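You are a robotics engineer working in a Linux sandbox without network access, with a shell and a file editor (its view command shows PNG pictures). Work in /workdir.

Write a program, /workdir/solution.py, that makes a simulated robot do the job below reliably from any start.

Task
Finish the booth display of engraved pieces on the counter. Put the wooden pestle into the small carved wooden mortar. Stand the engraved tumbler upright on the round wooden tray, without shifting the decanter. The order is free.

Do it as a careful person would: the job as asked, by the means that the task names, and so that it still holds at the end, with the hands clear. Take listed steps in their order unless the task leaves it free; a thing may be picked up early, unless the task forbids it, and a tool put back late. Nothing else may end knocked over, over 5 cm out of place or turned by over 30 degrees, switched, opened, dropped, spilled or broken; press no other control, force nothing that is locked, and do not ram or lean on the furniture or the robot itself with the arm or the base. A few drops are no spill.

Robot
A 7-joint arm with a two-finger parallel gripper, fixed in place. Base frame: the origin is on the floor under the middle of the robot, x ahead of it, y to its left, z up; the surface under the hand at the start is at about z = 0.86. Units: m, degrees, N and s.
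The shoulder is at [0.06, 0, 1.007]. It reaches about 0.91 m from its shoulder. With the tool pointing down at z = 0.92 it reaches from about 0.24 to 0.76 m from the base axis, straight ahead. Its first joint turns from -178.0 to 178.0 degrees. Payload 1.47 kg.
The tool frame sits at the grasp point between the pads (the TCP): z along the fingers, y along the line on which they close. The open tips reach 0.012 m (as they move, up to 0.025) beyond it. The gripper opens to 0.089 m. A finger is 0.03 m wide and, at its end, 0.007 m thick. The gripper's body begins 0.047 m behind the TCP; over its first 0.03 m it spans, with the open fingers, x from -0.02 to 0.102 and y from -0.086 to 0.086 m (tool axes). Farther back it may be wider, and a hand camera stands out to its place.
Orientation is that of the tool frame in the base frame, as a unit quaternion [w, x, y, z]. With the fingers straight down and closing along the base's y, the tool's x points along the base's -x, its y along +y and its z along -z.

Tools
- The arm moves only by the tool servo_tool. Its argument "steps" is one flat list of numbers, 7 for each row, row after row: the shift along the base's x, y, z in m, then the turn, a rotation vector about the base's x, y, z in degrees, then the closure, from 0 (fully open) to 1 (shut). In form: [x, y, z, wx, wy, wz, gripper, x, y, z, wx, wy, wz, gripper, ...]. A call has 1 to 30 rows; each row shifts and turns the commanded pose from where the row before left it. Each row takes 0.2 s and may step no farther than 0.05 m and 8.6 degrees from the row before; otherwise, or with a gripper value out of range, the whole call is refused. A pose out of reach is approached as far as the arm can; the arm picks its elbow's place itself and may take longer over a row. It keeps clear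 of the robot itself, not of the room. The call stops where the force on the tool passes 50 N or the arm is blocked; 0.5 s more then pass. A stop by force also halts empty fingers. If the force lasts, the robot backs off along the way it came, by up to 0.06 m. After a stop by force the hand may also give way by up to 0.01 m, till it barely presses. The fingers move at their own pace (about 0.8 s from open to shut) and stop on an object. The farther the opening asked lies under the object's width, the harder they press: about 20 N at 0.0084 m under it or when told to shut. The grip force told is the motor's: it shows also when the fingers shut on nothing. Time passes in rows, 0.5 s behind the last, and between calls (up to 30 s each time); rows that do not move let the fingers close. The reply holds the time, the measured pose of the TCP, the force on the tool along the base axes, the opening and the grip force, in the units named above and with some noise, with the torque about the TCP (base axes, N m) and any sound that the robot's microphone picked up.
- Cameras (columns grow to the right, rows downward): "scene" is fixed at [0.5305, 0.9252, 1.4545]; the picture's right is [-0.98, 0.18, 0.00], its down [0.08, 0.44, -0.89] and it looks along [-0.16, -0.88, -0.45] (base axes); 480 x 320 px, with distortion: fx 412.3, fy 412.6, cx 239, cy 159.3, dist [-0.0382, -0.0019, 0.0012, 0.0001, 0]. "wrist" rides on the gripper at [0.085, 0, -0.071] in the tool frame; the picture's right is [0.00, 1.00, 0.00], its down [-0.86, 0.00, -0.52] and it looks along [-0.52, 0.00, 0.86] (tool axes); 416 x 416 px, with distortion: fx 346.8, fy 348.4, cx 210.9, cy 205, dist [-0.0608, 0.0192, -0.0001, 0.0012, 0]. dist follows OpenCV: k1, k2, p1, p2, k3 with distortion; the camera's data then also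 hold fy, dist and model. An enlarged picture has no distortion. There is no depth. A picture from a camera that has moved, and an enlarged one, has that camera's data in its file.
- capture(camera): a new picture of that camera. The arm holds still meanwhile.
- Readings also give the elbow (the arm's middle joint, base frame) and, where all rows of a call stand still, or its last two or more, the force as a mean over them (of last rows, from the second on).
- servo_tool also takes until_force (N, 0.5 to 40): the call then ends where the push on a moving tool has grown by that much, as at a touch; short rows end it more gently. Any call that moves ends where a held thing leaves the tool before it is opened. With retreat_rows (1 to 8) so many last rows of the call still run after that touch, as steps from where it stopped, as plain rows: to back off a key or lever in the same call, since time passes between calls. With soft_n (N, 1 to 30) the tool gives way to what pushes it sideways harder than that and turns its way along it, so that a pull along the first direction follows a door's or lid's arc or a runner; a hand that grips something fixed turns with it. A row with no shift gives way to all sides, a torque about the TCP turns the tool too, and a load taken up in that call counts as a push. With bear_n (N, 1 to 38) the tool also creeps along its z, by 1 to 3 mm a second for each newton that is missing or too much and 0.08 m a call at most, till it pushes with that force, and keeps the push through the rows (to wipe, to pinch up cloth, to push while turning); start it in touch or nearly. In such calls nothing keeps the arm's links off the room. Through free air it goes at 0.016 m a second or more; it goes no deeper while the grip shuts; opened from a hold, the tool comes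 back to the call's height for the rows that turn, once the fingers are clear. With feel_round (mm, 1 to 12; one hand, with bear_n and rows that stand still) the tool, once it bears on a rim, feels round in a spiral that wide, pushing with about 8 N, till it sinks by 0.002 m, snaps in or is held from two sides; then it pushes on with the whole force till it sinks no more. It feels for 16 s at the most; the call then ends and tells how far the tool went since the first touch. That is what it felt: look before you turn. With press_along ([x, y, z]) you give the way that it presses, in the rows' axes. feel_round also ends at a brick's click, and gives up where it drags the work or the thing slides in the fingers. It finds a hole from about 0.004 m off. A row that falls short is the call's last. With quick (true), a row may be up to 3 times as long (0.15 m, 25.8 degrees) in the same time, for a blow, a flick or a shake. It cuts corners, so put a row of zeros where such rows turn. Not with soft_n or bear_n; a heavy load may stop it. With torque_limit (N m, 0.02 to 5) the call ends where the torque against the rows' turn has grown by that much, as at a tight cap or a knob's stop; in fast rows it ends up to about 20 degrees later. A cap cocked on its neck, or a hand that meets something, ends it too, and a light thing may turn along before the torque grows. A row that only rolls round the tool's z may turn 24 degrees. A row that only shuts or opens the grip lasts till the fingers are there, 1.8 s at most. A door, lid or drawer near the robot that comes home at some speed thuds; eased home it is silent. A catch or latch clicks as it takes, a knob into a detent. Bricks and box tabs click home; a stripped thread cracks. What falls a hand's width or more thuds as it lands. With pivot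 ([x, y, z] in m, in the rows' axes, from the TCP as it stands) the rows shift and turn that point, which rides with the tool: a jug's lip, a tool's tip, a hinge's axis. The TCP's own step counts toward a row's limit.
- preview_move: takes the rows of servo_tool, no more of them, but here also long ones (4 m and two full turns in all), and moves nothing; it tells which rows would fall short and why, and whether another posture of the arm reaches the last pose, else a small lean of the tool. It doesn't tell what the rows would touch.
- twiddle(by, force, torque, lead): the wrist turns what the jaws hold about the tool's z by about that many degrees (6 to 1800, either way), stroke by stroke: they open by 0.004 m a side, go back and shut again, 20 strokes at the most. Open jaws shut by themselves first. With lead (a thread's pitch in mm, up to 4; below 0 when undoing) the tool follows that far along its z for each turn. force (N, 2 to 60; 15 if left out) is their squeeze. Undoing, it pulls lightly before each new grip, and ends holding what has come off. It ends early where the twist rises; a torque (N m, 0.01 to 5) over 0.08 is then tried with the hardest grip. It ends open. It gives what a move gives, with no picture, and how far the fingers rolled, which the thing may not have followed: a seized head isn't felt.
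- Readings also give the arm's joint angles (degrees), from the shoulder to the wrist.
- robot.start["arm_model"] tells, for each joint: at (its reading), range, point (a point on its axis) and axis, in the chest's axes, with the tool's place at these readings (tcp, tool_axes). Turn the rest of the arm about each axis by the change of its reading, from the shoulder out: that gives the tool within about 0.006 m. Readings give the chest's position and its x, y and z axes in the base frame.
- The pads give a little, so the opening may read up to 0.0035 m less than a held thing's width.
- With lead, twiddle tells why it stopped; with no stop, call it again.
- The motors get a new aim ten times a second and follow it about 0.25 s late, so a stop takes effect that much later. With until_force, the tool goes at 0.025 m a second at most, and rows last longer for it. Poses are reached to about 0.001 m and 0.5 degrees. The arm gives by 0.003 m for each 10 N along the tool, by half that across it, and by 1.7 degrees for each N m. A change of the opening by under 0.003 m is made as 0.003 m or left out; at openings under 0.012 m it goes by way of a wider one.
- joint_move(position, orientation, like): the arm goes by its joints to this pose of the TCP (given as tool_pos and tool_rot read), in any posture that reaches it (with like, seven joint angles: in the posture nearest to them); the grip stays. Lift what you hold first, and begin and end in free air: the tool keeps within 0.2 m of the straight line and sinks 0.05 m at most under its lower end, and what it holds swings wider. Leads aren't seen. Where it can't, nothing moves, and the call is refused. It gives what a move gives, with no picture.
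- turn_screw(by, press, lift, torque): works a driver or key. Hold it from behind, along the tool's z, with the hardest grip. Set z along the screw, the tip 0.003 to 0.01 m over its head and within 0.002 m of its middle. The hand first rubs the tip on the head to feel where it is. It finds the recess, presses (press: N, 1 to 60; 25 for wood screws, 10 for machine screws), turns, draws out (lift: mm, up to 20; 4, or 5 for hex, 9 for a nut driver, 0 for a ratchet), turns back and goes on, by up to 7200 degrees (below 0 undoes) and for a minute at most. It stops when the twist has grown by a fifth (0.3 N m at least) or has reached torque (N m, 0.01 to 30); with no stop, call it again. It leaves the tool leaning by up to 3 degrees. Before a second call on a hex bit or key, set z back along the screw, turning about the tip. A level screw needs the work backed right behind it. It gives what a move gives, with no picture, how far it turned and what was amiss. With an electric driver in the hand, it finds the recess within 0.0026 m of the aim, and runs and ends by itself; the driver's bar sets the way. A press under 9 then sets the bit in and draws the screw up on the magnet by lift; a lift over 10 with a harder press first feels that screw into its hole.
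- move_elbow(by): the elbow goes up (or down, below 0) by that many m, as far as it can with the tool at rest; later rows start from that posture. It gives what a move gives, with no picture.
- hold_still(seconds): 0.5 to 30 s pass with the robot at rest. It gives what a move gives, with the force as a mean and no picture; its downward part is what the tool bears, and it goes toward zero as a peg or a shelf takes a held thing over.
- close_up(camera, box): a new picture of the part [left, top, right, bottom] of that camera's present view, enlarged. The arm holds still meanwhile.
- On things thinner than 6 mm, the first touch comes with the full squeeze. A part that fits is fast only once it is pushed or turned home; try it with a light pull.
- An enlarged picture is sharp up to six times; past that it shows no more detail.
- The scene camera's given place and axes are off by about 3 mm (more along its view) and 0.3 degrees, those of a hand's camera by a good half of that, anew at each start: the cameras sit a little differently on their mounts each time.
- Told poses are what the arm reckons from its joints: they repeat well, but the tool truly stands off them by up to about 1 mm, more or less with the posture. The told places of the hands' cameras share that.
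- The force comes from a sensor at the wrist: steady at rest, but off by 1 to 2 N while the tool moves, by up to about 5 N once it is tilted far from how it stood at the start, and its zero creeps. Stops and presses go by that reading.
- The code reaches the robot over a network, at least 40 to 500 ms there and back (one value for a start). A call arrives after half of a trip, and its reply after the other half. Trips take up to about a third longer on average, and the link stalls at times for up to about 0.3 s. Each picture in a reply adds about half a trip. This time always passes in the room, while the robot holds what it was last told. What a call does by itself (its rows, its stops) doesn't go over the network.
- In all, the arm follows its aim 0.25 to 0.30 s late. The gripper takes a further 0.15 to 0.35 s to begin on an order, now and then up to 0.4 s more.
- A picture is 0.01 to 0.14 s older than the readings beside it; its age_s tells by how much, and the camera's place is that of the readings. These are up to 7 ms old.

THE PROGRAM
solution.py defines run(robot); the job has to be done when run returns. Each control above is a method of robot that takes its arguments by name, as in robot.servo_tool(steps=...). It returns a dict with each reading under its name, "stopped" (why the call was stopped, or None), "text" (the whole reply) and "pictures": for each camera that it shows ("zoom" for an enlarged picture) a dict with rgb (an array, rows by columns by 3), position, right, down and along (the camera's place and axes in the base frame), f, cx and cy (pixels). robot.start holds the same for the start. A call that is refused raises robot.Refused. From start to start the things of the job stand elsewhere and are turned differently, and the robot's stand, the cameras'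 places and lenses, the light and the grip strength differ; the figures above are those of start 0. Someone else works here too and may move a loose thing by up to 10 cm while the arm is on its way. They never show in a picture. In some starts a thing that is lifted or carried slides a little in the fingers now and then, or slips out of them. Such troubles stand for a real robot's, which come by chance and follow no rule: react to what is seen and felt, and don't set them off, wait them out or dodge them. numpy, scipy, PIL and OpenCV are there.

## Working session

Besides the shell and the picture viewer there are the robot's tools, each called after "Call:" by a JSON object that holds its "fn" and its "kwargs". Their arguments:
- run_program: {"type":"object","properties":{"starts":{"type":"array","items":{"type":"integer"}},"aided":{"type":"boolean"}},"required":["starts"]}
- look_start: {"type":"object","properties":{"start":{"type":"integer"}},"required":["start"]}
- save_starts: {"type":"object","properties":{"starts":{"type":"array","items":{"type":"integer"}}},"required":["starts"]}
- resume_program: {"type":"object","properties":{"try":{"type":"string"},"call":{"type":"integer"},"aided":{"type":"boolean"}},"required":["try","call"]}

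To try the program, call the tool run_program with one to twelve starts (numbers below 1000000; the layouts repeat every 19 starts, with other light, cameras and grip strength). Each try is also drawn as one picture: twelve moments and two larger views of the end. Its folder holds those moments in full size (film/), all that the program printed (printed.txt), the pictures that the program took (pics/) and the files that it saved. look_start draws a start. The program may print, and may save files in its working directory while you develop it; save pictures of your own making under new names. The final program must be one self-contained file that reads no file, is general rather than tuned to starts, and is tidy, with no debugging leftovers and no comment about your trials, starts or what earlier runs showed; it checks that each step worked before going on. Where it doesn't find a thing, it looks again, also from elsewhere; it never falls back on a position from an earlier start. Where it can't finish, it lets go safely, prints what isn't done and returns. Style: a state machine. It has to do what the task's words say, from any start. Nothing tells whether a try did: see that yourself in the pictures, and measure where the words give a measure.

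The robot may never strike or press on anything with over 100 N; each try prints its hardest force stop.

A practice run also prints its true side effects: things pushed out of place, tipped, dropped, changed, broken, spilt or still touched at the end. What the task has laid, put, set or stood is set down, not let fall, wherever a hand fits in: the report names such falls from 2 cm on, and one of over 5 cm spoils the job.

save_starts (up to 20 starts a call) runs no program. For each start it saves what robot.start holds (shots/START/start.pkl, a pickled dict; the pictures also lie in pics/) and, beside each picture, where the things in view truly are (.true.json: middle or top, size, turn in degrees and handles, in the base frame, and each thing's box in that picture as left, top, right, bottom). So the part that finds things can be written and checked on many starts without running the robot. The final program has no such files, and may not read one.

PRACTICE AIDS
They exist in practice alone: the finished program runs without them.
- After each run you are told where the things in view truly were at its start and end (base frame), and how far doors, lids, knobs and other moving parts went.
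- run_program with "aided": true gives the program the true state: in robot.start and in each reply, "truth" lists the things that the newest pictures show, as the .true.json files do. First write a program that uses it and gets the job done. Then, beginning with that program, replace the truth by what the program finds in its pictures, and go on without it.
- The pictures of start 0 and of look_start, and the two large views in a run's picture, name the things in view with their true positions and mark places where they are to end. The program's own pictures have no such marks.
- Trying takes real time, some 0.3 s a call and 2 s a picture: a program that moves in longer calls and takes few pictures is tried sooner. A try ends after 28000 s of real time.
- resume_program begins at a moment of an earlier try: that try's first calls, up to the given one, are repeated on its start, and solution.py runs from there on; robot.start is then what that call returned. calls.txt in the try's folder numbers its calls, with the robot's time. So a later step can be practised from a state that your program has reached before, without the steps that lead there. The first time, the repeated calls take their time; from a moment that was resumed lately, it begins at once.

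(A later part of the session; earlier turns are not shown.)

```bash
cd /workdir; python3 -c "
import json,pickle
for s in range(17,19):
    d=pickle.load(open(f'shots/{s}/start.pkl','rb'))
    T={}
    for c in ('scene','wrist'):
        for t in json.load(open(f'shots/{s}/pics/000_{c}.true.json'))['things']: T[t['name']]=t
    print(s,d['tool_pos'],d['tool_rot'],d['pictures']['scene']['position'],d['joint angles'],d['chest position'])
    for n,t in T.items():
        print('    ',t)
import numpy as np
print('counter frame, rel tray')
for s in range(19):
    T={}
    for c in ('scene','wrist'):
        for t in json.load(open(f'shots/{s}/pics/000_{c}.true.json'))['things']: T[t['name']]=t
    tr=T['wooden tray']; a=np.radians(tr['yaw']+90); R=np.array([[np.cos(a),np.sin(a)],[-np.sin(a),np.cos(a)]])
    o=np.array(tr['top'][:2])
    f=lambda n:(R@(np.array(T[n]['centre'][:2])-o)).round(3)
    g=lambda n:np.hypot(*T[n]['centre'][:2]).round(3)
    print(s,'base',(R@-o).round(3),'pestle',f('wooden pestle'),'mortar',f('wooden mortar'),g('wooden mortar'),'tumbler',f('engraved tumbler'),g('engraved tumbler'), 'tray r',np.hypot(*o).round(3))
"
```

```text
17 [0.0997, 0.4521, 1.1798] [0.0, 0.0, 1.0, 0.0] [-0.3173  1.4713  1.5039] [84.6, -0.5, 0.3, 82.2, 0.0, 98.2, -95.1] [-0.0001, 0.0, 1.007]
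     {'name': 'wooden pestle', 'centre': [0.049, 0.431, 0.872], 'size': [0.024, 0.024, 0.122], 'yaw': -45.0, 'tilt': 90, 'foot_top_z': [0.86, 0.884], 'box': [134, -12, 235, 87]}
     {'name': 'wooden mortar', 'centre': [0.3, 0.685, 0.912], 'size': [0.078, 0.076, 0.104], 'yaw': -46.0, 'tilt': 0, 'foot_top_z': [0.86, 0.964], 'box': [353, 215, 428, 308]}
     {'name': 'engraved tumbler', 'centre': [0.124, 0.361, 0.909], 'size': [0.074, 0.074, 0.098], 'yaw': 176.0, 'tilt': 0, 'foot_top_z': [0.86, 0.958], 'box': [68, 76, 162, 176]}
     {'name': 'wooden tray', 'top': [0.631, 0.494, 0.872], 'size': [0.2, 0.2], 'yaw': -45.0}
     {'name': 'heart stencil', 'centre': [0.187, 0.633, 0.86], 'size': [0.1, 0.1, 0.0], 'yaw': -49.0, 'tilt': 0, 'foot_top_z': [0.86, 0.86], 'box': [300, 102, 410, 208]}
     {'name': 'star stencil', 'centre': [0.286, 0.541, 0.86], 'size': [0.1, 0.1, 0.0], 'yaw': -42.0, 'tilt': 0, 'foot_top_z': [0.86, 0.86], 'box': [224, 180, 326, 265]}
     {'name': 'diamond stencil', 'centre': [0.095, 0.732, 0.86], 'size': [0.1, 0.1, 0.0], 'yaw': -43.0, 'tilt': 0, 'foot_top_z': [0.86, 0.86], 'box': [396, 60, 427, 126]}
     {'name': 'slate coaster', 'centre': [0.394, 0.409, 0.862], 'size': [0.1, 0.1, 0.005], 'yaw': -47.0, 'tilt': 0, 'foot_top_z': [0.86, 0.865], 'box': [137, 248, 229, 318]}
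18 [0.3867, -0.0639, 1.2557] [0.0, 0.0, 1.0, 0.0] [-0.0268  0.8336  1.4518] [-113.7, -45.4, 43.3, 80.3, 38.8, 128.9, 126.6] [-0.0, -0.0, 1.007]
     {'name': 'wooden pestle', 'centre': [0.289, 0.27, 0.872], 'size': [0.024, 0.024, 0.122], 'yaw': -90.0, 'tilt': 90, 'foot_top_z': [0.86, 0.884]}
     {'name': 'wooden mortar', 'centre': [0.64, 0.284, 0.912], 'size': [0.078, 0.076, 0.104], 'yaw': 153.0, 'tilt': 0, 'foot_top_z': [0.86, 0.964], 'box': [399, 218, 428, 288]}
     {'name': 'engraved tumbler', 'centre': [0.346, 0.172, 0.909], 'size': [0.074, 0.074, 0.098], 'yaw': -24.0, 'tilt': 0, 'foot_top_z': [0.86, 0.958], 'box': [372, 6, 427, 88]}
     {'name': 'wooden tray', 'top': [0.745, -0.097, 0.872], 'size': [0.2, 0.2], 'yaw': -90.0}
     {'name': 'wooden coaster', 'centre': [0.52, -0.13, 0.862], 'size': [0.1, 0.1, 0.005], 'yaw': -87.0, 'tilt': 0, 'foot_top_z': [0.86, 0.865], 'box': [127, 133, 203, 200]}
     {'name': 'slate coaster', 'centre': [0.518, 0.01, 0.862], 'size': [0.1, 0.1, 0.005], 'yaw': -92.0, 'tilt': 0, 'foot_top_z': [0.86, 0.865], 'box': [226, 133, 302, 198]}
counter frame, rel tray
0 base [-0.745  0.097] pestle [-0.456  0.367] mortar [-0.072  0.317] 0.708 tumbler [-0.428  0.197] 0.332 tray r 0.751
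1 base [-0.795  0.097] pestle [-0.456  0.367] mortar [-0.08  0.31] 0.747 tumbler [-0.344  0.025] 0.457 tray r 0.801
2 base [-0.745  0.147] pestle [-0.456  0.367] mortar [-0.064  0.287] 0.695 tumbler [-0.41  -0.053] 0.39 tray r 0.759
3 base [-0.845  0.147] pestle [-0.456  0.367] mortar [-0.035  0.425] 0.856 tumbler [-0.442  0.043] 0.416 tray r 0.858
4 base [-0.795  0.147] pestle [-0.456  0.367] mortar [-0.106  0.318] 0.71 tumbler [-0.342  0.015] 0.472 tray r 0.808
5 base [-0.745  0.097] pestle [-0.456  0.367] mortar [-0.094  0.298] 0.681 tumbler [-0.371  0.148] 0.377 tray r 0.751
6 base [-0.795  0.097] pestle [-0.456  0.367] mortar [-0.061  0.335] 0.772 tumbler [-0.421  0.047] 0.377 tray r 0.801
7 base [-0.845  0.097] pestle [-0.456  0.367] mortar [-0.035  0.425] 0.874 tumbler [-0.419 -0.01 ] 0.439 tray r 0.851
8 base [-0.795  0.097] pestle [-0.456  0.367] mortar [-0.102  0.42 ] 0.765 tumbler [-0.385  0.1  ] 0.41 tray r 0.801
9 base [-0.795  0.097] pestle [-0.456  0.367] mortar [-0.095  0.303] 0.73 tumbler [-0.422  0.105] 0.373 tray r 0.801
10 base [-0.745  0.097] pestle [-0.456  0.367] mortar [-0.035  0.425] 0.782 tumbler [-0.39   0.231] 0.379 tray r 0.751
11 base [-0.795  0.047] pestle [-0.456  0.367] mortar [-0.105  0.36 ] 0.757 tumbler [-0.383  0.191] 0.436 tray r 0.796
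12 base [-0.745  0.047] pestle [-0.456  0.367] mortar [-0.035  0.425] 0.804 tumbler [-0.425  0.194] 0.352 tray r 0.746
13 base [-0.845  0.097] pestle [-0.456  0.367] mortar [-0.062  0.323] 0.815 tumbler [-0.474  0.105] 0.371 tray r 0.851
14 base [-0.795  0.097] pestle [-0.456  0.367] mortar [-0.103  0.349] 0.737 tumbler [-0.404  0.238] 0.416 tray r 0.801
15 base [-0.795  0.097] pestle [-0.456  0.367] mortar [-0.088  0.371] 0.758 tumbler [-0.38  -0.098] 0.458 tray r 0.801
16 base [-0.795  0.047] pestle [-0.456  0.367] mortar [-0.103  0.404] 0.779 tumbler [-0.503 -0.016] 0.298 tray r 0.796
17 base [-0.795  0.097] pestle [-0.456  0.367] mortar [-0.099  0.369] 0.748 tumbler [-0.453  0.264] 0.382 tray r 0.801
18 base [-0.745  0.097] pestle [-0.456  0.367] mortar [-0.105  0.381] 0.7 tumbler [-0.399  0.269] 0.386 tray r 0.751
```

Call:
{"fn": "look_start", "kwargs": {"start": 3}}

```text
time_s: 0.0
tool_pos: [0.3146, -0.0609, 1.1836]
tool_rot: [0.0, 0.0, 1.0, 0.001]
ft_force: [0.0, 0.0, 0.0]
wrist_torque: [0.0, 0.0, 0.0]
gripper_width: 0.0888
gripper_force: 0.1
joint angles: [-81.9, -50.0, 30.6, 110.2, 25.2, 113.5, 129.5]
elbow: [0.0589, 0.1971, 1.2299]
chest position: [-0.0, -0.0, 1.0069]
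chest axes: [[1.0, -0.0002, 0.0], [0.0002, 1.0, 0.0], [0.0, 0.0, 1.0]]
pictures: runs/002_start3/pics/000_scene.png, runs/002_start3/pics/000_wrist.png
```

View /workdir/runs/002_start3/pics/000_scene.png

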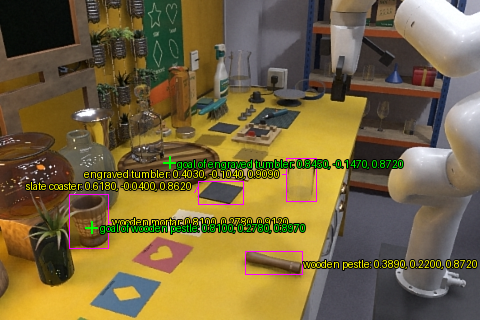

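```bash
cd /workdir; cat > solution.py <<'E'
import numpy as np, pickle
from scipy.spatial.transform import Rotation as Rot
def run(robot):
    st=robot.start
    T={t['name']:t for t in st['truth']} if isinstance(st['truth'],list) else st['truth']
    print(st['truth'])
    p=st['pictures']['scene']
    for n in ('wooden mortar','wooden pestle','engraved tumbler'):
        b=T[n]['box']; cx=(b[0]+b[2])/2; cy=(b[1]+b[3])/2
        r=robot.close_up(camera='scene',box=[int(cx-45),int(cy-45),int(cx+45),int(cy+45)])
        print(r['text']); print({k:(v if k!='rgb' else v.shape) for k,v in r['pictures']['zoom'].items()})
    r=robot.close_up(camera='scene',box=[90,60,250,200])
    r=robot.close_up(camera='scene',box=[0,80,160,290])
    r=robot.preview_move(steps=[0.45,0.3,-0.1,0,0,0,0]); print(r)
    r=robot.servo_tool(steps=[0.04,0,0,0,0,0,0]*3); print(r['text']); print(r.keys(), r['pictures'].keys())
    r=robot.capture(camera='wrist'); print(r['text']); print(r.keys(), r['pictures'].keys())
    r=robot.close_up(camera='wrist',box=[0,0,416,416]);print({k:(v if k!='rgb' else v.shape) for k,v in r['pictures']['zoom'].items()})
    r=robot.close_up(camera='wrist',box=[100,100,300,300]);print({k:(v if k!='rgb' else v.shape) for k,v in r['pictures']['zoom'].items()})
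    r=robot.hold_still(seconds=1); print(r['text']); print(r.keys())
E
```

```text
(no output)
```

Call:
{"fn": "run_program", "kwargs": {"starts": [3], "aided": true}}

```text
start 3: the program crashed; ended at 0 s after 0 calls; force stops 0; side effects: none; picture: runs/003_start3/film.png
truly, at the start (base frame, m): wooden pestle middle [0.389, 0.22, 0.872], turned -90.0 degrees; wooden mortar middle [0.81, 0.278, 0.912], turned -90.0 degrees; engraved tumbler middle [0.403, -0.104, 0.909], turned 19.0 degrees; wooden tray top [0.845, -0.147, 0.872], turned -90.0 degrees; slate coaster middle [0.618, -0.04, 0.862], turned -92.0 degrees
truly, at the end (base frame, m): wooden pestle middle [0.389, 0.22, 0.872], turned -90.0 degrees; wooden mortar middle [0.81, 0.278, 0.912], turned -90.0 degrees; engraved tumbler middle [0.403, -0.104, 0.909], turned 19.0 degrees; wooden tray top [0.845, -0.147, 0.872], turned -90.0 degrees; slate coaster middle [0.618, -0.04, 0.862], turned -92.0 degrees
[{'name': 'wooden pestle', 'centre': [0.389, 0.22, 0.872], 'size': [0.024, 0.024, 0.122], 'yaw': -90.0, 'tilt': 90, 'foot_top_z': [0.86, 0.884]}, {'name': 'wooden mortar', 'centre': [0.81, 0.278, 0.912], 'size': [0.078, 0.076, 0.104], 'yaw': -90.0, 'tilt': 0, 'foot_top_z': [0.86, 0.964]}, {'name': 'engraved tumbler', 'centre': [0.403, -0.104, 0.909], 'size': [0.074, 0.074, 0.098], 'yaw': 19.0, 'tilt': 0, 'foot_top_z': [0.86, 0.958]}, {'name': 'wooden tray', 'top': [0.845, -0.147, 0.872], 'size': [0.2, 0.2], 'yaw': -90.0}, {'name': 'slate coaster', 'centre': [0.618, -0.04, 0.862], 'size': [0.1, 0.1, 0.005], 'yaw': -92.0, 'tilt': 0, 'foot_top_z': [0.86, 0.865]}]
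Traceback (most recent call last):
  File "solution.py", line 9, in run
    b=T[n]['box']; cx=(b[0]+b[2])/2; cy=(b[1]+b[3])/2
      ~~~~^^^^^^^
KeyError: 'box'
```

```bash
cd /workdir; cat > solution.py <<'E'
import numpy as np, pickle
from scipy.spatial.transform import Rotation as Rot
def run(robot):
    st=robot.start
    T={t['name']:t for t in st['truth']} if isinstance(st['truth'],list) else st['truth']
    p=st['pictures']['scene']
    for n in ('wooden mortar','wooden pestle','engraved tumbler'):
        d=np.array(T[n]['centre'])-p['position']; z=d@p['along']; cx=p['cx']+p['f']*(d@p['right'])/z; cy=p['cy']+p['f']*(d@p['down'])/z
        r=robot.close_up(camera='scene',box=[int(cx-45),int(cy-45),int(cx+45),int(cy+45)])
        print(r['text']); print({k:(v if k!='rgb' else v.shape) for k,v in r['pictures']['zoom'].items()})
    r=robot.close_up(camera='scene',box=[90,60,250,200])
    r=robot.close_up(camera='scene',box=[0,80,160,290])
    r=robot.preview_move(steps=[0.45,0.3,-0.1,0,0,0,0]); print(r)
    r=robot.servo_tool(steps=[0.04,0,0,0,0,0,0]*3); print(r['text']); print(r.keys(), r['pictures'].keys())
    r=robot.capture(camera='wrist'); print(r['text']); print(r.keys(), r['pictures'].keys())
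    r=robot.close_up(camera='wrist',box=[0,0,416,416]);print({k:(v if k!='rgb' else v.shape) for k,v in r['pictures']['zoom'].items()})
    r=robot.close_up(camera='wrist',box=[100,100,300,300]);print({k:(v if k!='rgb' else v.shape) for k,v in r['pictures']['zoom'].items()})
    r=robot.hold_still(seconds=1); print(r['text']); print(r.keys())
E
```

```text
(no output)
```

Call:
{"fn": "run_program", "kwargs": {"starts": [3], "aided": true}}

```text
start 3: the program ran to its end; ended at 5 s after 11 calls; force stops 0; side effects: none; picture: runs/004_start3/film.png
truly, at the start (base frame, m): wooden pestle middle [0.389, 0.22, 0.872], turned -90.0 degrees; wooden mortar middle [0.81, 0.278, 0.912], turned -90.0 degrees; engraved tumbler middle [0.403, -0.104, 0.909], turned 19.0 degrees; wooden tray top [0.845, -0.147, 0.872], turned -90.0 degrees; slate coaster middle [0.618, -0.04, 0.862], turned -92.0 degrees
truly, at the end (base frame, m): wooden pestle middle [0.389, 0.22, 0.872], turned -90.0 degrees; wooden mortar middle [0.81, 0.278, 0.912], turned -90.0 degrees; engraved tumbler middle [0.403, -0.104, 0.909], turned 19.0 degrees; wooden tray top [0.845, -0.147, 0.872], turned -90.0 degrees; slate coaster middle [0.618, -0.04, 0.862], turned -92.0 degrees; wooden coaster middle [0.62, -0.18, 0.862], turned -87.0 degrees; star stencil middle [0.635, 0.13, 0.86], turned -87.0 degrees
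, 0.884]}, {'name': 'wooden mortar', 'centre': [0.81, 0.278, 0.912], 'size': [0.078, 0.076, 0.104], 'yaw': -90.0, 'tilt': 0, 'foot_top_z': [0.86, 0.964]}, {'name': 'engraved tumbler', 'centre': [0.403, -0.104, 0.909], 'size': [0.074, 0.074, 0.098], 'yaw': 19.0, 'tilt': 0, 'foot_top_z': [0.86, 0.958]}, {'name': 'wooden tray', 'top': [0.845, -0.147, 0.872], 'size': [0.2, 0.2], 'yaw': -90.0}, {'name': 'slate coaster', 'centre': [0.618, -0.04, 0.862], 'size': [0.1, 0.1, 0.005], 'yaw': -92.0, 'tilt': 0, 'foot_top_z': [0.86, 0.865]}], 'pictures': {}}
time_s: 2.5
tool_pos: [0.4349, -0.0608, 1.1835]
tool_rot: [-0.002, 0.0, 1.0, 0.001]
ft_force: [-0.2, 0.1, -0.1]
wrist_torque: [-0.02, -0.02, -0.01]
gripper_width: 0.0888
gripper_force: 0.0
joint angles: [-93.4, -35.7, 52.3, 94.0, 28.9, 107.7, 142.4]
elbow: [0.11, 0.142, 1.2641]
joints allow a turn about the tool's z of: [70.0, -340.0]
chest position: [-0.0, -0.0, 1.0069]
chest axes: [[1.0, 0.0, 0.0], [0.0, 1.0, 0.0], [0.0, 0.0, 1.0]]
dict_keys(['stopped', 'text', 'time_s', 'tool_pos', 'tool_rot', 'ft_force', 'wrist_torque', 'gripper_width', 'gripper_force', 'joint angles', 'elbow', "joints allow a turn about the tool's z of", 'chest position', 'chest axes', 'truth', 'pictures']) dict_keys([])
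taken
dict_keys(['stopped', 'text', 'taken', 'truth', 'pictures']) dict_keys(['wrist'])
{'position': array([ 0.3499, -0.0614,  1.2527]), 'right': array([-5.e-04,  1.e+00,  1.e-03]), 'down': array([ 8.567e-01, -1.000e-04,  5.158e-01]), 'along': array([ 0.5157,  0.0011, -0.8567]), 'f': 334.3, 'cx': 211.6, 'cy': 204.8, 'age_s': 0.107, 'rgb': (416, 416, 3)}
{'position': array([ 0.3498, -0.0613,  1.2527]), 'right': array([-6.e-04,  1.e+00,  8.e-04]), 'down': array([8.565e-01, 1.000e-04, 5.162e-01]), 'along': array([ 0.5161,  0.001 , -0.8565]), 'f': 713.4, 'cx': 231.1, 'cy': 218.4, 'age_s': 0.117, 'rgb': (416, 416, 3)}
time_s: 4.7
tool_pos: [0.4344, -0.0606, 1.1834]
tool_rot: [0.0, 0.0, 1.0, 0.001]
ft_force: [0.0, 0.1, 0.4]
mean force: [-0.01, 0.16, 0.38]
wrist_torque: [-0.02, 0.0, -0.01]
gripper_width: 0.0888
gripper_force: 0.0
joint angles: [-93.2, -36.0, 51.9, 94.4, 29.1, 107.5, 142.2]
elbow: [0.1089, 0.1442, 1.263]
chest position: [-0.0, -0.0, 1.0069]
chest axes: [[1.0, 0.0, 0.0], [0.0, 1.0, 0.0], [0.0, 0.0, 1.0]]
dict_keys(['stopped', 'text', 'time_s', 'tool_pos', 'tool_rot', 'ft_force', 'mean force', 'wrist_torque', 'gripper_width', 'gripper_force', 'joint angles', 'elbow', 'chest position', 'chest axes', 'truth', 'pictures'])
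```

```bash
cd /workdir; ls -R runs/004_start3 | head -60; cut -c1-700 runs/004_start3/printed.txt | head -20; cat runs/004_start3/calls.txt; python3 -c "
import cv2,glob,numpy as np
fs=sorted(glob.glob('runs/004_start3/pics/*zoom*.png'))
ims=[cv2.imread(f) for f in fs]; print([i.shape for i in ims])
H=480
ims=[cv2.resize(i,(int(i.shape[1]*H/i.shape[0]),H)) for i in ims[:5]]
a=np.hstack(ims[:3]); b=np.hstack(ims[3:]); W=max(a.shape[1],b.shape[1])
cv2.imwrite('v/a.png',np.vstack([np.pad(x,((0,0),(0,W-x.shape[1]),(0,0))) for x in (a,b)]))
"
```

```text
runs/004_start3:
calls.txt
film
film.png
pics
printed.txt
solution.py

runs/004_start3/film:
00_0s.png
01_0s.png
02_0s.png
03_0s.png
04_0s.png
05_0s.png
06_5s.png
07_5s.png
08_5s.png
09_5s.png
10_5s.png
11_5s.png

runs/004_start3/pics:
000_scene.json
000_scene.png
000_wrist.json
000_wrist.png
001_zoom.json
001_zoom.png
002_zoom.json
002_zoom.png
003_zoom.json
003_zoom.png
004_zoom.json
004_zoom.png
005_zoom.json
005_zoom.png
008_wrist.json
008_wrist.png
009_zoom.json
009_zoom.png
010_zoom.json
010_zoom.png
3.51 times; it has an f, cx and cy of its own
{'position': array([0.2138, 0.8971, 1.4248]), 'right': array([-0.9381, -0.3465,  0.    ]), 'down': array([-0.1426,  0.386 , -0.9114]), 'along': array([ 0.3158, -0.855 , -0.4115]), 'f': 1416.3, 'cx': 771.6, 'cy': -58.7, 'age_s': 0.099, 'rgb': (320, 480, 3)}
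3.53 times; it has an f, cx and cy of its own
{'position': array([0.2138, 0.8971, 1.4248]), 'right': array([-0.9381, -0.3465,  0.    ]), 'down': array([-0.1426,  0.386 , -0.9114]), 'along': array([ 0.3158, -0.855 , -0.4115]), 'f': 1422.7, 'cx': 126.2, 'cy': -200.3, 'age_s': 0.119, 'rgb': (320, 480, 3)}
3.55 times; it has an f, cx and cy of its own
{'position': array([0.2138, 0.8971, 1.4248]), 'right': array([-0.9381, -0.3465,  0.    ]), 'down': array([-0.1426,  0.386 , -0.9114]), 'along': array([ 0.3158, -0.855 , -0.4115]), 'f': 1429.3, 'cx': 26.5, 'cy': 90.1, 'age_s': 0.119, 'rgb': (320, 480, 3)}
{'stopped': None, 'text': 'would fall short: row 1 (row 1: joint 7 at its end (1 is at the shoulder); short by 0.138 m and 0.0 degrees; no clear posture reaches the last pose from here)', 'would fall short': 'row 1 (row 1: joint 7 at its end (1 is at the shoulder); short by 0.138 m and 0.0 degrees; no clear posture reaches the last pose from here)', 'truth': [{'name': 'wooden pestle', 'centre': [0.389, 0.22, 0.872], 'size': [0.024, 0.024, 0.122], 'yaw': -90.0, 'tilt': 90, 'foot_top_z': [0.86, 0.884]}, {'name': 'wooden mortar', 'centre': [0.81, 0.278, 0.912], 'size': [0.078, 0.076, 0.104], 'yaw': -90.0, 'tilt': 0, 'foot_top_z': [0.86, 0.964]}, {'name': 'engraved tumbler', 'centre': [0.403, -0
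time_s: 2.5
tool_pos: [0.4349, -0.0608, 1.1835]
tool_rot: [-0.002, 0.0, 1.0, 0.001]
ft_force: [-0.2, 0.1, -0.1]
wrist_torque: [-0.02, -0.02, -0.01]
gripper_width: 0.0888
gripper_force: 0.0
joint angles: [-93.4, -35.7, 52.3, 94.0, 28.9, 107.7, 142.4]
elbow: [0.11, 0.142, 1.2641]
joints allow a turn about the tool's z of: [70.0, -340.0]
chest position: [-0.0, -0.0, 1.0069]
chest axes: [[1.0, 0.0, 0.0], [0.0, 1.0, 0.0], [0.0, 0.0, 1.0]]
dict_keys(['stopped', 'text', 'time_s', 'tool_pos', 'tool_rot', 'ft_force', 'wrist_torque', 'gripper_width', 'gripper_force', 'joint angles', 'elbow', "joints allow a turn about the tool's z of", 'chest position', 'chest axes', 'truth', 'pictures']) dict_keys([])
1 0.1 s close_up
2 0.3 s close_up
3 0.5 s close_up
4 0.8 s close_up
5 1.0 s close_up
6 1.2 s preview_move
7 2.5 s servo_tool
8 2.6 s capture
9 2.8 s close_up
10 3.0 s close_up
11 4.7 s hold_still
[(320, 480, 3), (320, 480, 3), (320, 480, 3), (320, 480, 3), (320, 480, 3), (416, 416, 3), (416, 416, 3)]
```

View /workdir/v/a.png

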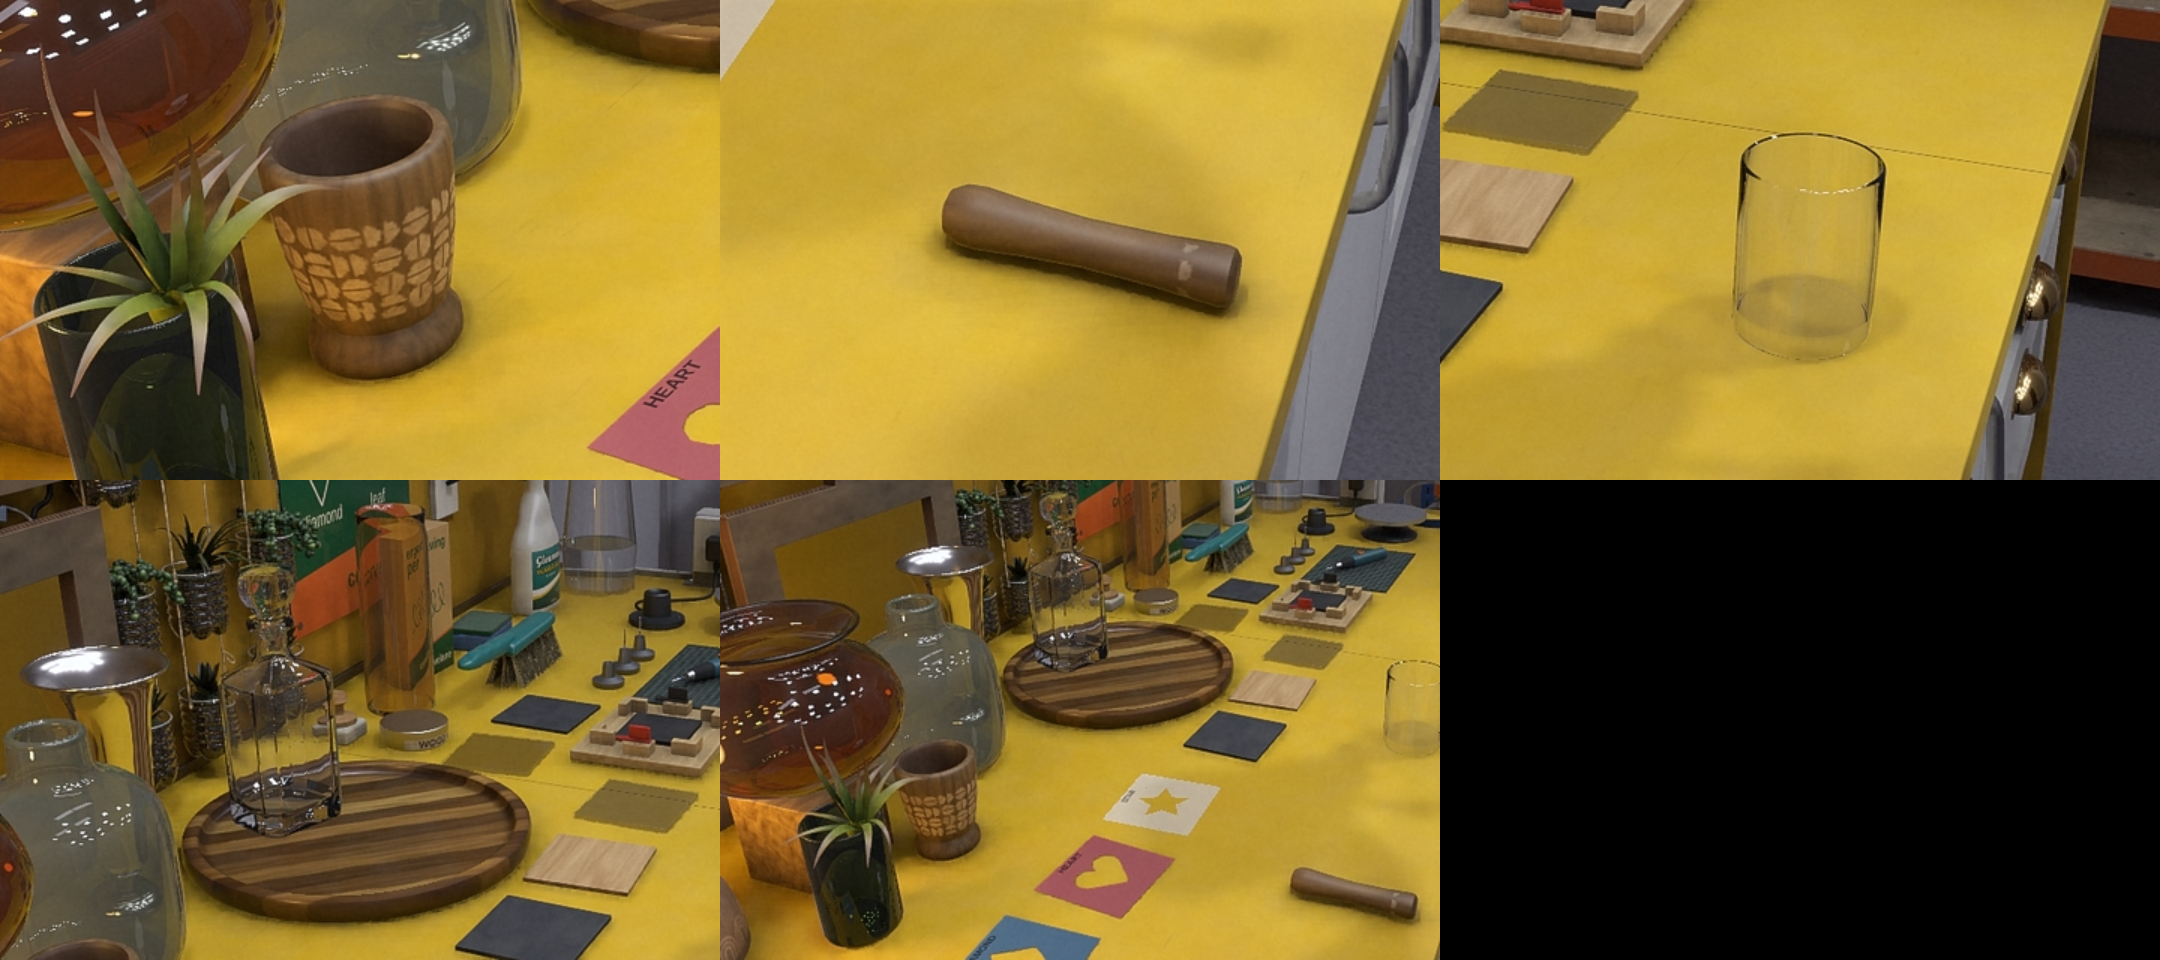

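View /workdir/runs/004_start3/film.png

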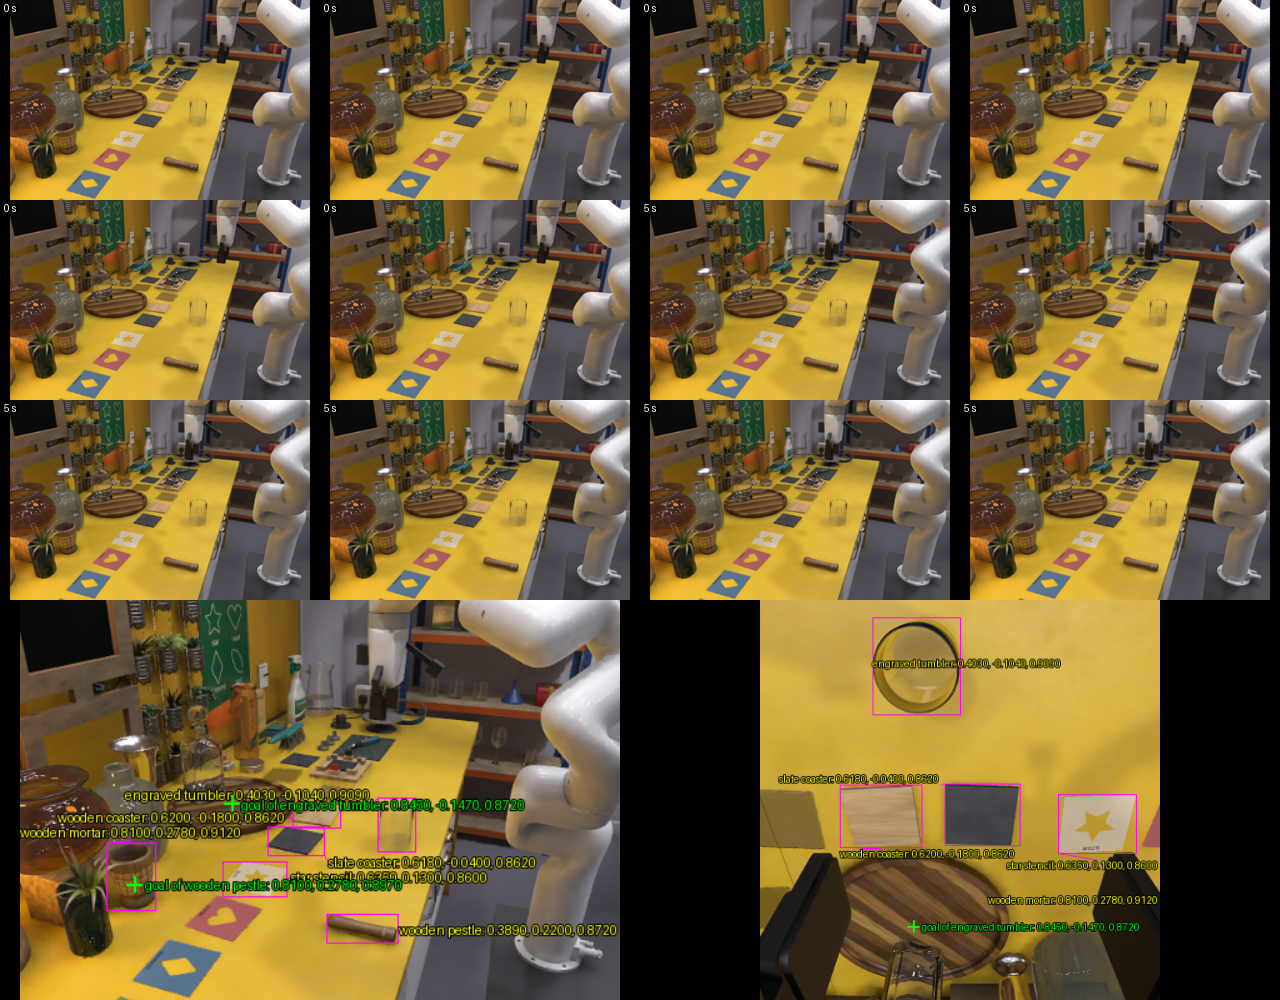

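```bash
cd /workdir; cat > kin.py <<'E'
import numpy as np
from scipy.spatial.transform import Rotation as Rot
def frame(yaw,tilt):
    c,s=np.cos(np.radians(yaw)),np.sin(np.radians(yaw)); ct,st=np.cos(np.radians(tilt)),np.sin(np.radians(tilt))
    x=np.array([ct*c,ct*s,st]); z=np.array([st*c,st*s,-ct])
    return np.column_stack([x,np.cross(z,x),z])
class Kin:
    def __init__(s,start):
        m=start['arm_model']; o=np.array(start['chest position'])
        s.q0=np.radians(m['at']); s.lim=np.radians(m['range']); s.pt=np.array(m['point'])+o
        s.ax=np.array(m['axis']); s.ax/=np.linalg.norm(s.ax,axis=1)[:,None]
        s.tcp=np.array(m['tcp'])+o; s.R=Rot.from_matrix(np.array(m['tool_axes']).T).as_matrix()
    def fk(s,q):
        R=np.eye(3); t=np.zeros(3); P=[];A=[]
        Rs=Rot.from_rotvec(s.ax*(q-s.q0)[:,None]).as_matrix()
        for i in range(7):
            P.append(R@s.pt[i]+t); A.append(R@s.ax[i])
            t=t+R@(s.pt[i]-Rs[i]@s.pt[i]); R=R@Rs[i]
        return R@s.tcp+t,R@s.R,np.array(P),np.array(A)
    def ik(s,p,R,q,rest=None):
        q=q.copy(); rest=q.copy() if rest is None else rest
        for it in range(150):
            t,M,P,A=s.fk(q)
            e=np.r_[p-t,0.3*Rot.from_matrix(R@M.T).as_rotvec()]
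            J=np.vstack([np.cross(A,t-P).T,0.3*A.T])
            Ji=J.T@np.linalg.inv(J@J.T+1e-4*np.eye(6))
            w=np.array([0,0,1,0,.3,0,0])
            dq=Ji@e+(np.eye(7)-Ji@J)@(w*(rest-q))*(0.3 if it<100 else 0)
            dq*=min(1,0.25/max(abs(dq).max(),1e-9))
            q=np.clip(q+dq,s.lim[:,0]+.05,s.lim[:,1]-.05)
            if abs(dq).max()<1e-3: break
        return q,np.linalg.norm(e)
    def solve(s,p,R):
        az=np.arctan2(p[1],p[0]-0.06)
        yaw=np.arctan2(R[0,1],-R[1,1])
        j7=-((yaw-az+np.pi)%(2*np.pi)-np.pi)
        q=np.array([az,-0.2,0,1.2,0,1.2,0]); best=None
        for sg in (1,):
            q[6]=sg*j7
            r=s.ik(p,R,q,q*0)
            if best is None or r[1]<best[1]: best=r
        return best
if __name__=='__main__':
    import pickle
    np.set_printoptions(precision=3,suppress=True,linewidth=160)
    K=Kin(pickle.load(open('shots/0/start.pkl','rb')))
    for s in (3,5,17):
        d=pickle.load(open(f'shots/{s}/start.pkl','rb')); print(K.fk(np.radians(d['joint angles']))[0],d['tool_pos'])
    def show(tag,p,y,t):
        q,e=K.solve(np.array(p),frame(y,t)); P=K.fk(q)[2]
        print(tag,p,y,t,np.degrees(q).round(0),round(e,4),'elbow',P[3],'wrist',P[5])
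    for r in (0.3,0.37,0.47):
        for y in (0,45,70,90):
            for t in (30,40): show('tumb',[r,0,0.935],y,t)
    for r in (0.69,0.81):
        for t in (30,40): show('tray',[r,0,0.95],0,t)
    for r in (0.6,0.68,0.87,0.95):
        for t in (65,75,90): show('mortar',[r,0,1.0],0,t)
    show('pestle',[0.25,0.22,0.875],180,-15)
    show('pestle',[0.25,0.32,0.875],180,-15)
    show('pestle',[0.35,0.22,0.875],180,-15)
    for r in (0.3,0.4,0.5):
        for t in (20,31,45,60): show('look',[r,0,1.2],0,t)
E
python3 kin.py
```

```text
[ 0.315 -0.061  1.183] [0.3146, -0.0609, 1.1836]
[0.201 0.308 1.213] [0.2013, 0.3074, 1.213]
[0.1   0.452 1.18 ] [0.0997, 0.4521, 1.1798]
tumb [0.3, 0, 0.935] 0 30 [ -0. -94.   0. 178.   0.  59.  -0.] 0.073 elbow [-0.236  0.     1.038] wrist [0.096 0.    1.151]
tumb [0.3, 0, 0.935] 0 40 [  -0. -113.    0.  178.    0.   69.   -0.] 0.1112 elbow [-0.23  0.    0.94] wrist [0.048 0.    1.155]
tumb [0.3, 0, 0.935] 45 30 [-16. -68.  -8. 175.  22.  61. -74.] 0.0 elbow [-0.184  0.061  1.166] wrist [ 0.148 -0.049  1.138]
tumb [0.3, 0, 0.935] 45 40 [-25. -70. -10. 178.  32.  64. -87.] 0.0007 elbow [-0.179  0.1    1.155] wrist [ 0.132 -0.061  1.122]
tumb [0.3, 0, 0.935] 70 30 [ -20.  -50.   -6.  165.   27.   69. -105.] 0.0 elbow [-0.12   0.059  1.236] wrist [ 0.195 -0.075  1.159]
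tumb [0.3, 0, 0.935] 70 40 [ -29.  -45.   -7.  165.   36.   74. -118.] 0.0 elbow [-0.093  0.077  1.251] wrist [ 0.192 -0.101  1.147]
tumb [0.3, 0, 0.935] 90 30 [ -21.  -38.   -4.  157.   25.   75. -123.] 0.0 elbow [-0.073  0.046  1.27 ] wrist [ 0.237 -0.087  1.17 ]
tumb [0.3, 0, 0.935] 90 40 [ -28.  -31.   -4.  155.   32.   81. -133.] 0.0 elbow [-0.037  0.048  1.284] wrist [ 0.245 -0.119  1.158]
tumb [0.37, 0, 0.935] 0 30 [ -0. -56.  -0. 176.   0.  30.  -0.] 0.0 elbow [-0.155  0.     1.213] wrist [0.181 0.    1.111]
tumb [0.37, 0, 0.935] 0 40 [ -0. -67.   0. 178.   0.  22.  -0.] 0.0825 elbow [-0.19   0.     1.169] wrist [0.158 0.    1.119]
tumb [0.37, 0, 0.935] 45 30 [ -6. -45.  -9. 166.  27.  45. -75.] 0.0 elbow [-0.109  0.009  1.252] wrist [ 0.219 -0.047  1.139]
tumb [0.37, 0, 0.935] 45 40 [ -8. -47. -12. 169.  40.  44. -89.] 0.0 elbow [-0.118  0.013  1.245] wrist [ 0.203 -0.059  1.123]
tumb [0.37, 0, 0.935] 70 30 [ -13.  -32.   -6.  155.   32.   60. -105.] 0.0 elbow [-0.05   0.02   1.283] wrist [ 0.265 -0.075  1.159]
tumb [0.37, 0, 0.935] 70 40 [ -20.  -29.   -6.  156.   42.   64. -117.] 0.0 elbow [-0.033  0.028  1.289] wrist [ 0.261 -0.101  1.147]
tumb [0.37, 0, 0.935] 90 30 [ -16.  -23.   -3.  147.   29.   69. -123.] 0.0 elbow [-0.004  0.015  1.297] wrist [ 0.306 -0.088  1.169]
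tumb [0.37, 0, 0.935] 90 40 [ -22.  -18.   -3.  145.   36.   75. -131.] 0.0 elbow [0.022 0.013 1.302] wrist [ 0.313 -0.12   1.156]
tumb [0.47, 0, 0.935] 0 30 [  0. -25.  -0. 160.   0.  16.  -0.] 0.0 elbow [-0.019  0.     1.294] wrist [0.281 0.    1.111]
tumb [0.47, 0, 0.935] 0 40 [  0. -26.  -0. 167.   0.  -1.  -0.] 0.0 elbow [-0.022  0.     1.293] wrist [0.253 0.    1.075]
tumb [0.47, 0, 0.935] 45 30 [ -3. -20.  -6. 149.  37.  38. -81.] 0.0 elbow [ 0.011 -0.003  1.301] wrist [ 0.322 -0.042  1.143]
tumb [0.47, 0, 0.935] 45 40 [ -5. -20.  -7. 152.  55.  38. -98.] 0.0001 elbow [ 0.007 -0.002  1.3  ] wrist [ 0.311 -0.053  1.131]
tumb [0.47, 0, 0.935] 70 30 [ -11.  -11.   -3.  138.   37.   55. -106.] 0.0 elbow [ 0.054 -0.001  1.305] wrist [ 0.365 -0.074  1.159]
tumb [0.47, 0, 0.935] 70 40 [ -16.   -9.   -2.  139.   48.   60. -117.] 0.0 elbow [ 0.063 -0.003  1.305] wrist [ 0.361 -0.101  1.146]
tumb [0.47, 0, 0.935] 90 30 [ -14.   -4.   -1.  129.   32.   67. -121.] 0.0 elbow [ 0.091 -0.008  1.303] wrist [ 0.405 -0.09   1.168]
tumb [0.47, 0, 0.935] 90 40 [ -19.   -0.   -0.  127.   39.   73. -128.] 0.0 elbow [ 0.109 -0.017  1.3  ] wrist [ 0.41  -0.123  1.154]
tray [0.69, 0, 0.95] 0 30 [ -0.  15.  -0. 114.   0.  22.  -0.] 0.0 elbow [0.184 0.    1.277] wrist [0.501 0.    1.126]
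tray [0.69, 0, 0.95] 0 40 [ -0.  13.   0. 122.   0.   5.  -0.] 0.0 elbow [0.178 0.    1.28 ] wrist [0.473 0.    1.09 ]
tray [0.81, 0, 0.95] 0 30 [-0. 37. -0. 79. -0. 34. -0.] 0.0001 elbow [0.279 0.    1.208] wrist [0.621 0.    1.126]
tray [0.81, 0, 0.95] 0 40 [-0. 34.  0. 91.  0. 15. -0.] 0.0 elbow [0.267 0.    1.221] wrist [0.593 0.    1.09 ]
mortar [0.6, 0, 1.0] 0 65 [  0.   0.  -0. 151.  -0. -37.   0.] 0.0 elbow [0.113 0.    1.3  ] wrist [0.344 0.    1.036]
mortar [0.6, 0, 1.0] 0 75 [  0.   9.  -0. 152.  -0. -56.   0.] 0.0 elbow [0.156 0.    1.289] wrist [0.342 0.    0.991]
mortar [0.6, 0, 1.0] 0 90 [  0.  24.  -0. 148.  -0. -82.  -0.] 0.0 elbow [0.228 0.    1.252] wrist [0.353 0.    0.924]
mortar [0.68, 0, 1.0] 0 65 [  0.  12.  -0. 135.  -0. -32.   0.] 0.0001 elbow [0.174 0.    1.282] wrist [0.424 0.    1.036]
mortar [0.68, 0, 1.0] 0 75 [  0.  19.  -0. 136.  -0. -50.   0.] 0.0002 elbow [0.205 0.    1.267] wrist [0.422 0.    0.991]
mortar [0.68, 0, 1.0] 0 90 [  0.  32.  -0. 131.  -0. -73.   0.] 0.0001 elbow [0.258 0.    1.229] wrist [0.433 0.    0.924]
mortar [0.87, 0, 1.0] 0 65 [ -0.  43.   0.  85.   0. -13.  -0.] 0.0 elbow [0.297 0.    1.187] wrist [0.614 0.    1.036]
mortar [0.87, 0, 1.0] 0 75 [ -0.  47.   0.  86.  -0. -28.  -0.] 0.0 elbow [0.31  0.    1.169] wrist [0.612 0.    0.991]
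mortar [0.87, 0, 1.0] 0 90 [  0.  57.  -0.  80.  -0. -47.   0.] 0.0 elbow [0.334 0.    1.123] wrist [0.623 0.    0.924]
mortar [0.95, 0, 1.0] 0 65 [-0. 64.  0. 47. -0.  4. -0.] 0.0 elbow [0.347 0.    1.086] wrist [0.694 0.    1.036]
mortar [0.95, 0, 1.0] 0 75 [ -0.  67.   0.  49.  -0. -11.  -0.] 0.0 elbow [0.35  0.    1.072] wrist [0.692 0.    0.991]
mortar [0.95, 0, 1.0] 0 90 [ -0.  85.   0.  26.  -0. -22.   0.] 0.0 elbow [0.356 0.    0.978] wrist [0.703 0.    0.924]
pestle [0.25, 0.22, 0.875] 180 -15 [  52.  -36.    4.  167.  -15.   41. -113.] 0.0 elbow [-0.023 -0.099  1.275] wrist [0.157 0.15  1.106]
pestle [0.25, 0.32, 0.875] 180 -15 [  62.  -15.    3.  151.  -21.   39. -100.] 0.0 elbow [ 0.047 -0.019  1.304] wrist [0.174 0.245 1.11 ]
pestle [0.35, 0.22, 0.875] 180 -15 [  37.  -19.    3.  157.  -16.   32. -126.] 0.0 elbow [ 0.02  -0.026  1.301] wrist [0.243 0.159 1.102]
look [0.3, 0, 1.2] 0 20 [ -0. -55.  -0. 126.  -0.  90.  -0.] 0.0 elbow [-0.151  0.     1.217] wrist [0.144 0.    1.406]
look [0.3, 0, 1.2] 0 31 [ -0. -65.  -0. 134.  -0.  80.  -0.] 0.0 elbow [-0.184  0.     1.177] wrist [0.108 0.    1.372]
look [0.3, 0, 1.2] 0 45 [ -0. -78.  -0. 146.   0.  67.  -0.] 0.0 elbow [-0.216  0.     1.119] wrist [0.072 0.    1.321]
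look [0.3, 0, 1.2] 0 60 [ -0. -92.  -0. 158.   0.  54.  -0.] 0.0001 elbow [-0.235  0.     1.05 ] wrist [0.048 0.    1.258]
look [0.4, 0, 1.2] 0 20 [ -0. -38.  -0. 118.  -0.  80.  -0.] 0.0 elbow [-0.079  0.     1.27 ] wrist [0.244 0.    1.406]
look [0.4, 0, 1.2] 0 31 [ -0. -47.  -0. 129.   0.  68.  -0.] 0.0001 elbow [-0.119  0.     1.245] wrist [0.208 0.    1.372]
look [0.4, 0, 1.2] 0 45 [ -0. -58.  -0. 142.   0.  51.  -0.] 0.0001 elbow [-0.16   0.     1.207] wrist [0.172 0.    1.321]
look [0.4, 0, 1.2] 0 60 [ -0. -68.  -0. 155.   0.  32.  -0.] 0.0001 elbow [-0.191  0.     1.167] wrist [0.148 0.    1.258]
look [0.5, 0, 1.2] 0 20 [ -0. -20.  -0. 105.  -0.  75.  -0.] 0.0001 elbow [0.009 0.    1.3  ] wrist [0.344 0.    1.406]
look [0.5, 0, 1.2] 0 31 [ -0. -28.  -0. 118.   0.  60.  -0.] 0.0 elbow [-0.033  0.     1.29 ] wrist [0.308 0.    1.372]
look [0.5, 0, 1.2] 0 45 [ -0. -37.  -0. 132.   0.  40.  -0.] 0.0 elbow [-0.076  0.     1.272] wrist [0.272 0.    1.321]
look [0.5, 0, 1.2] 0 60 [  0. -43.  -0. 146.   0.  17.  -0.] 0.0 elbow [-0.103  0.     1.256] wrist [0.248 0.    1.258]
```

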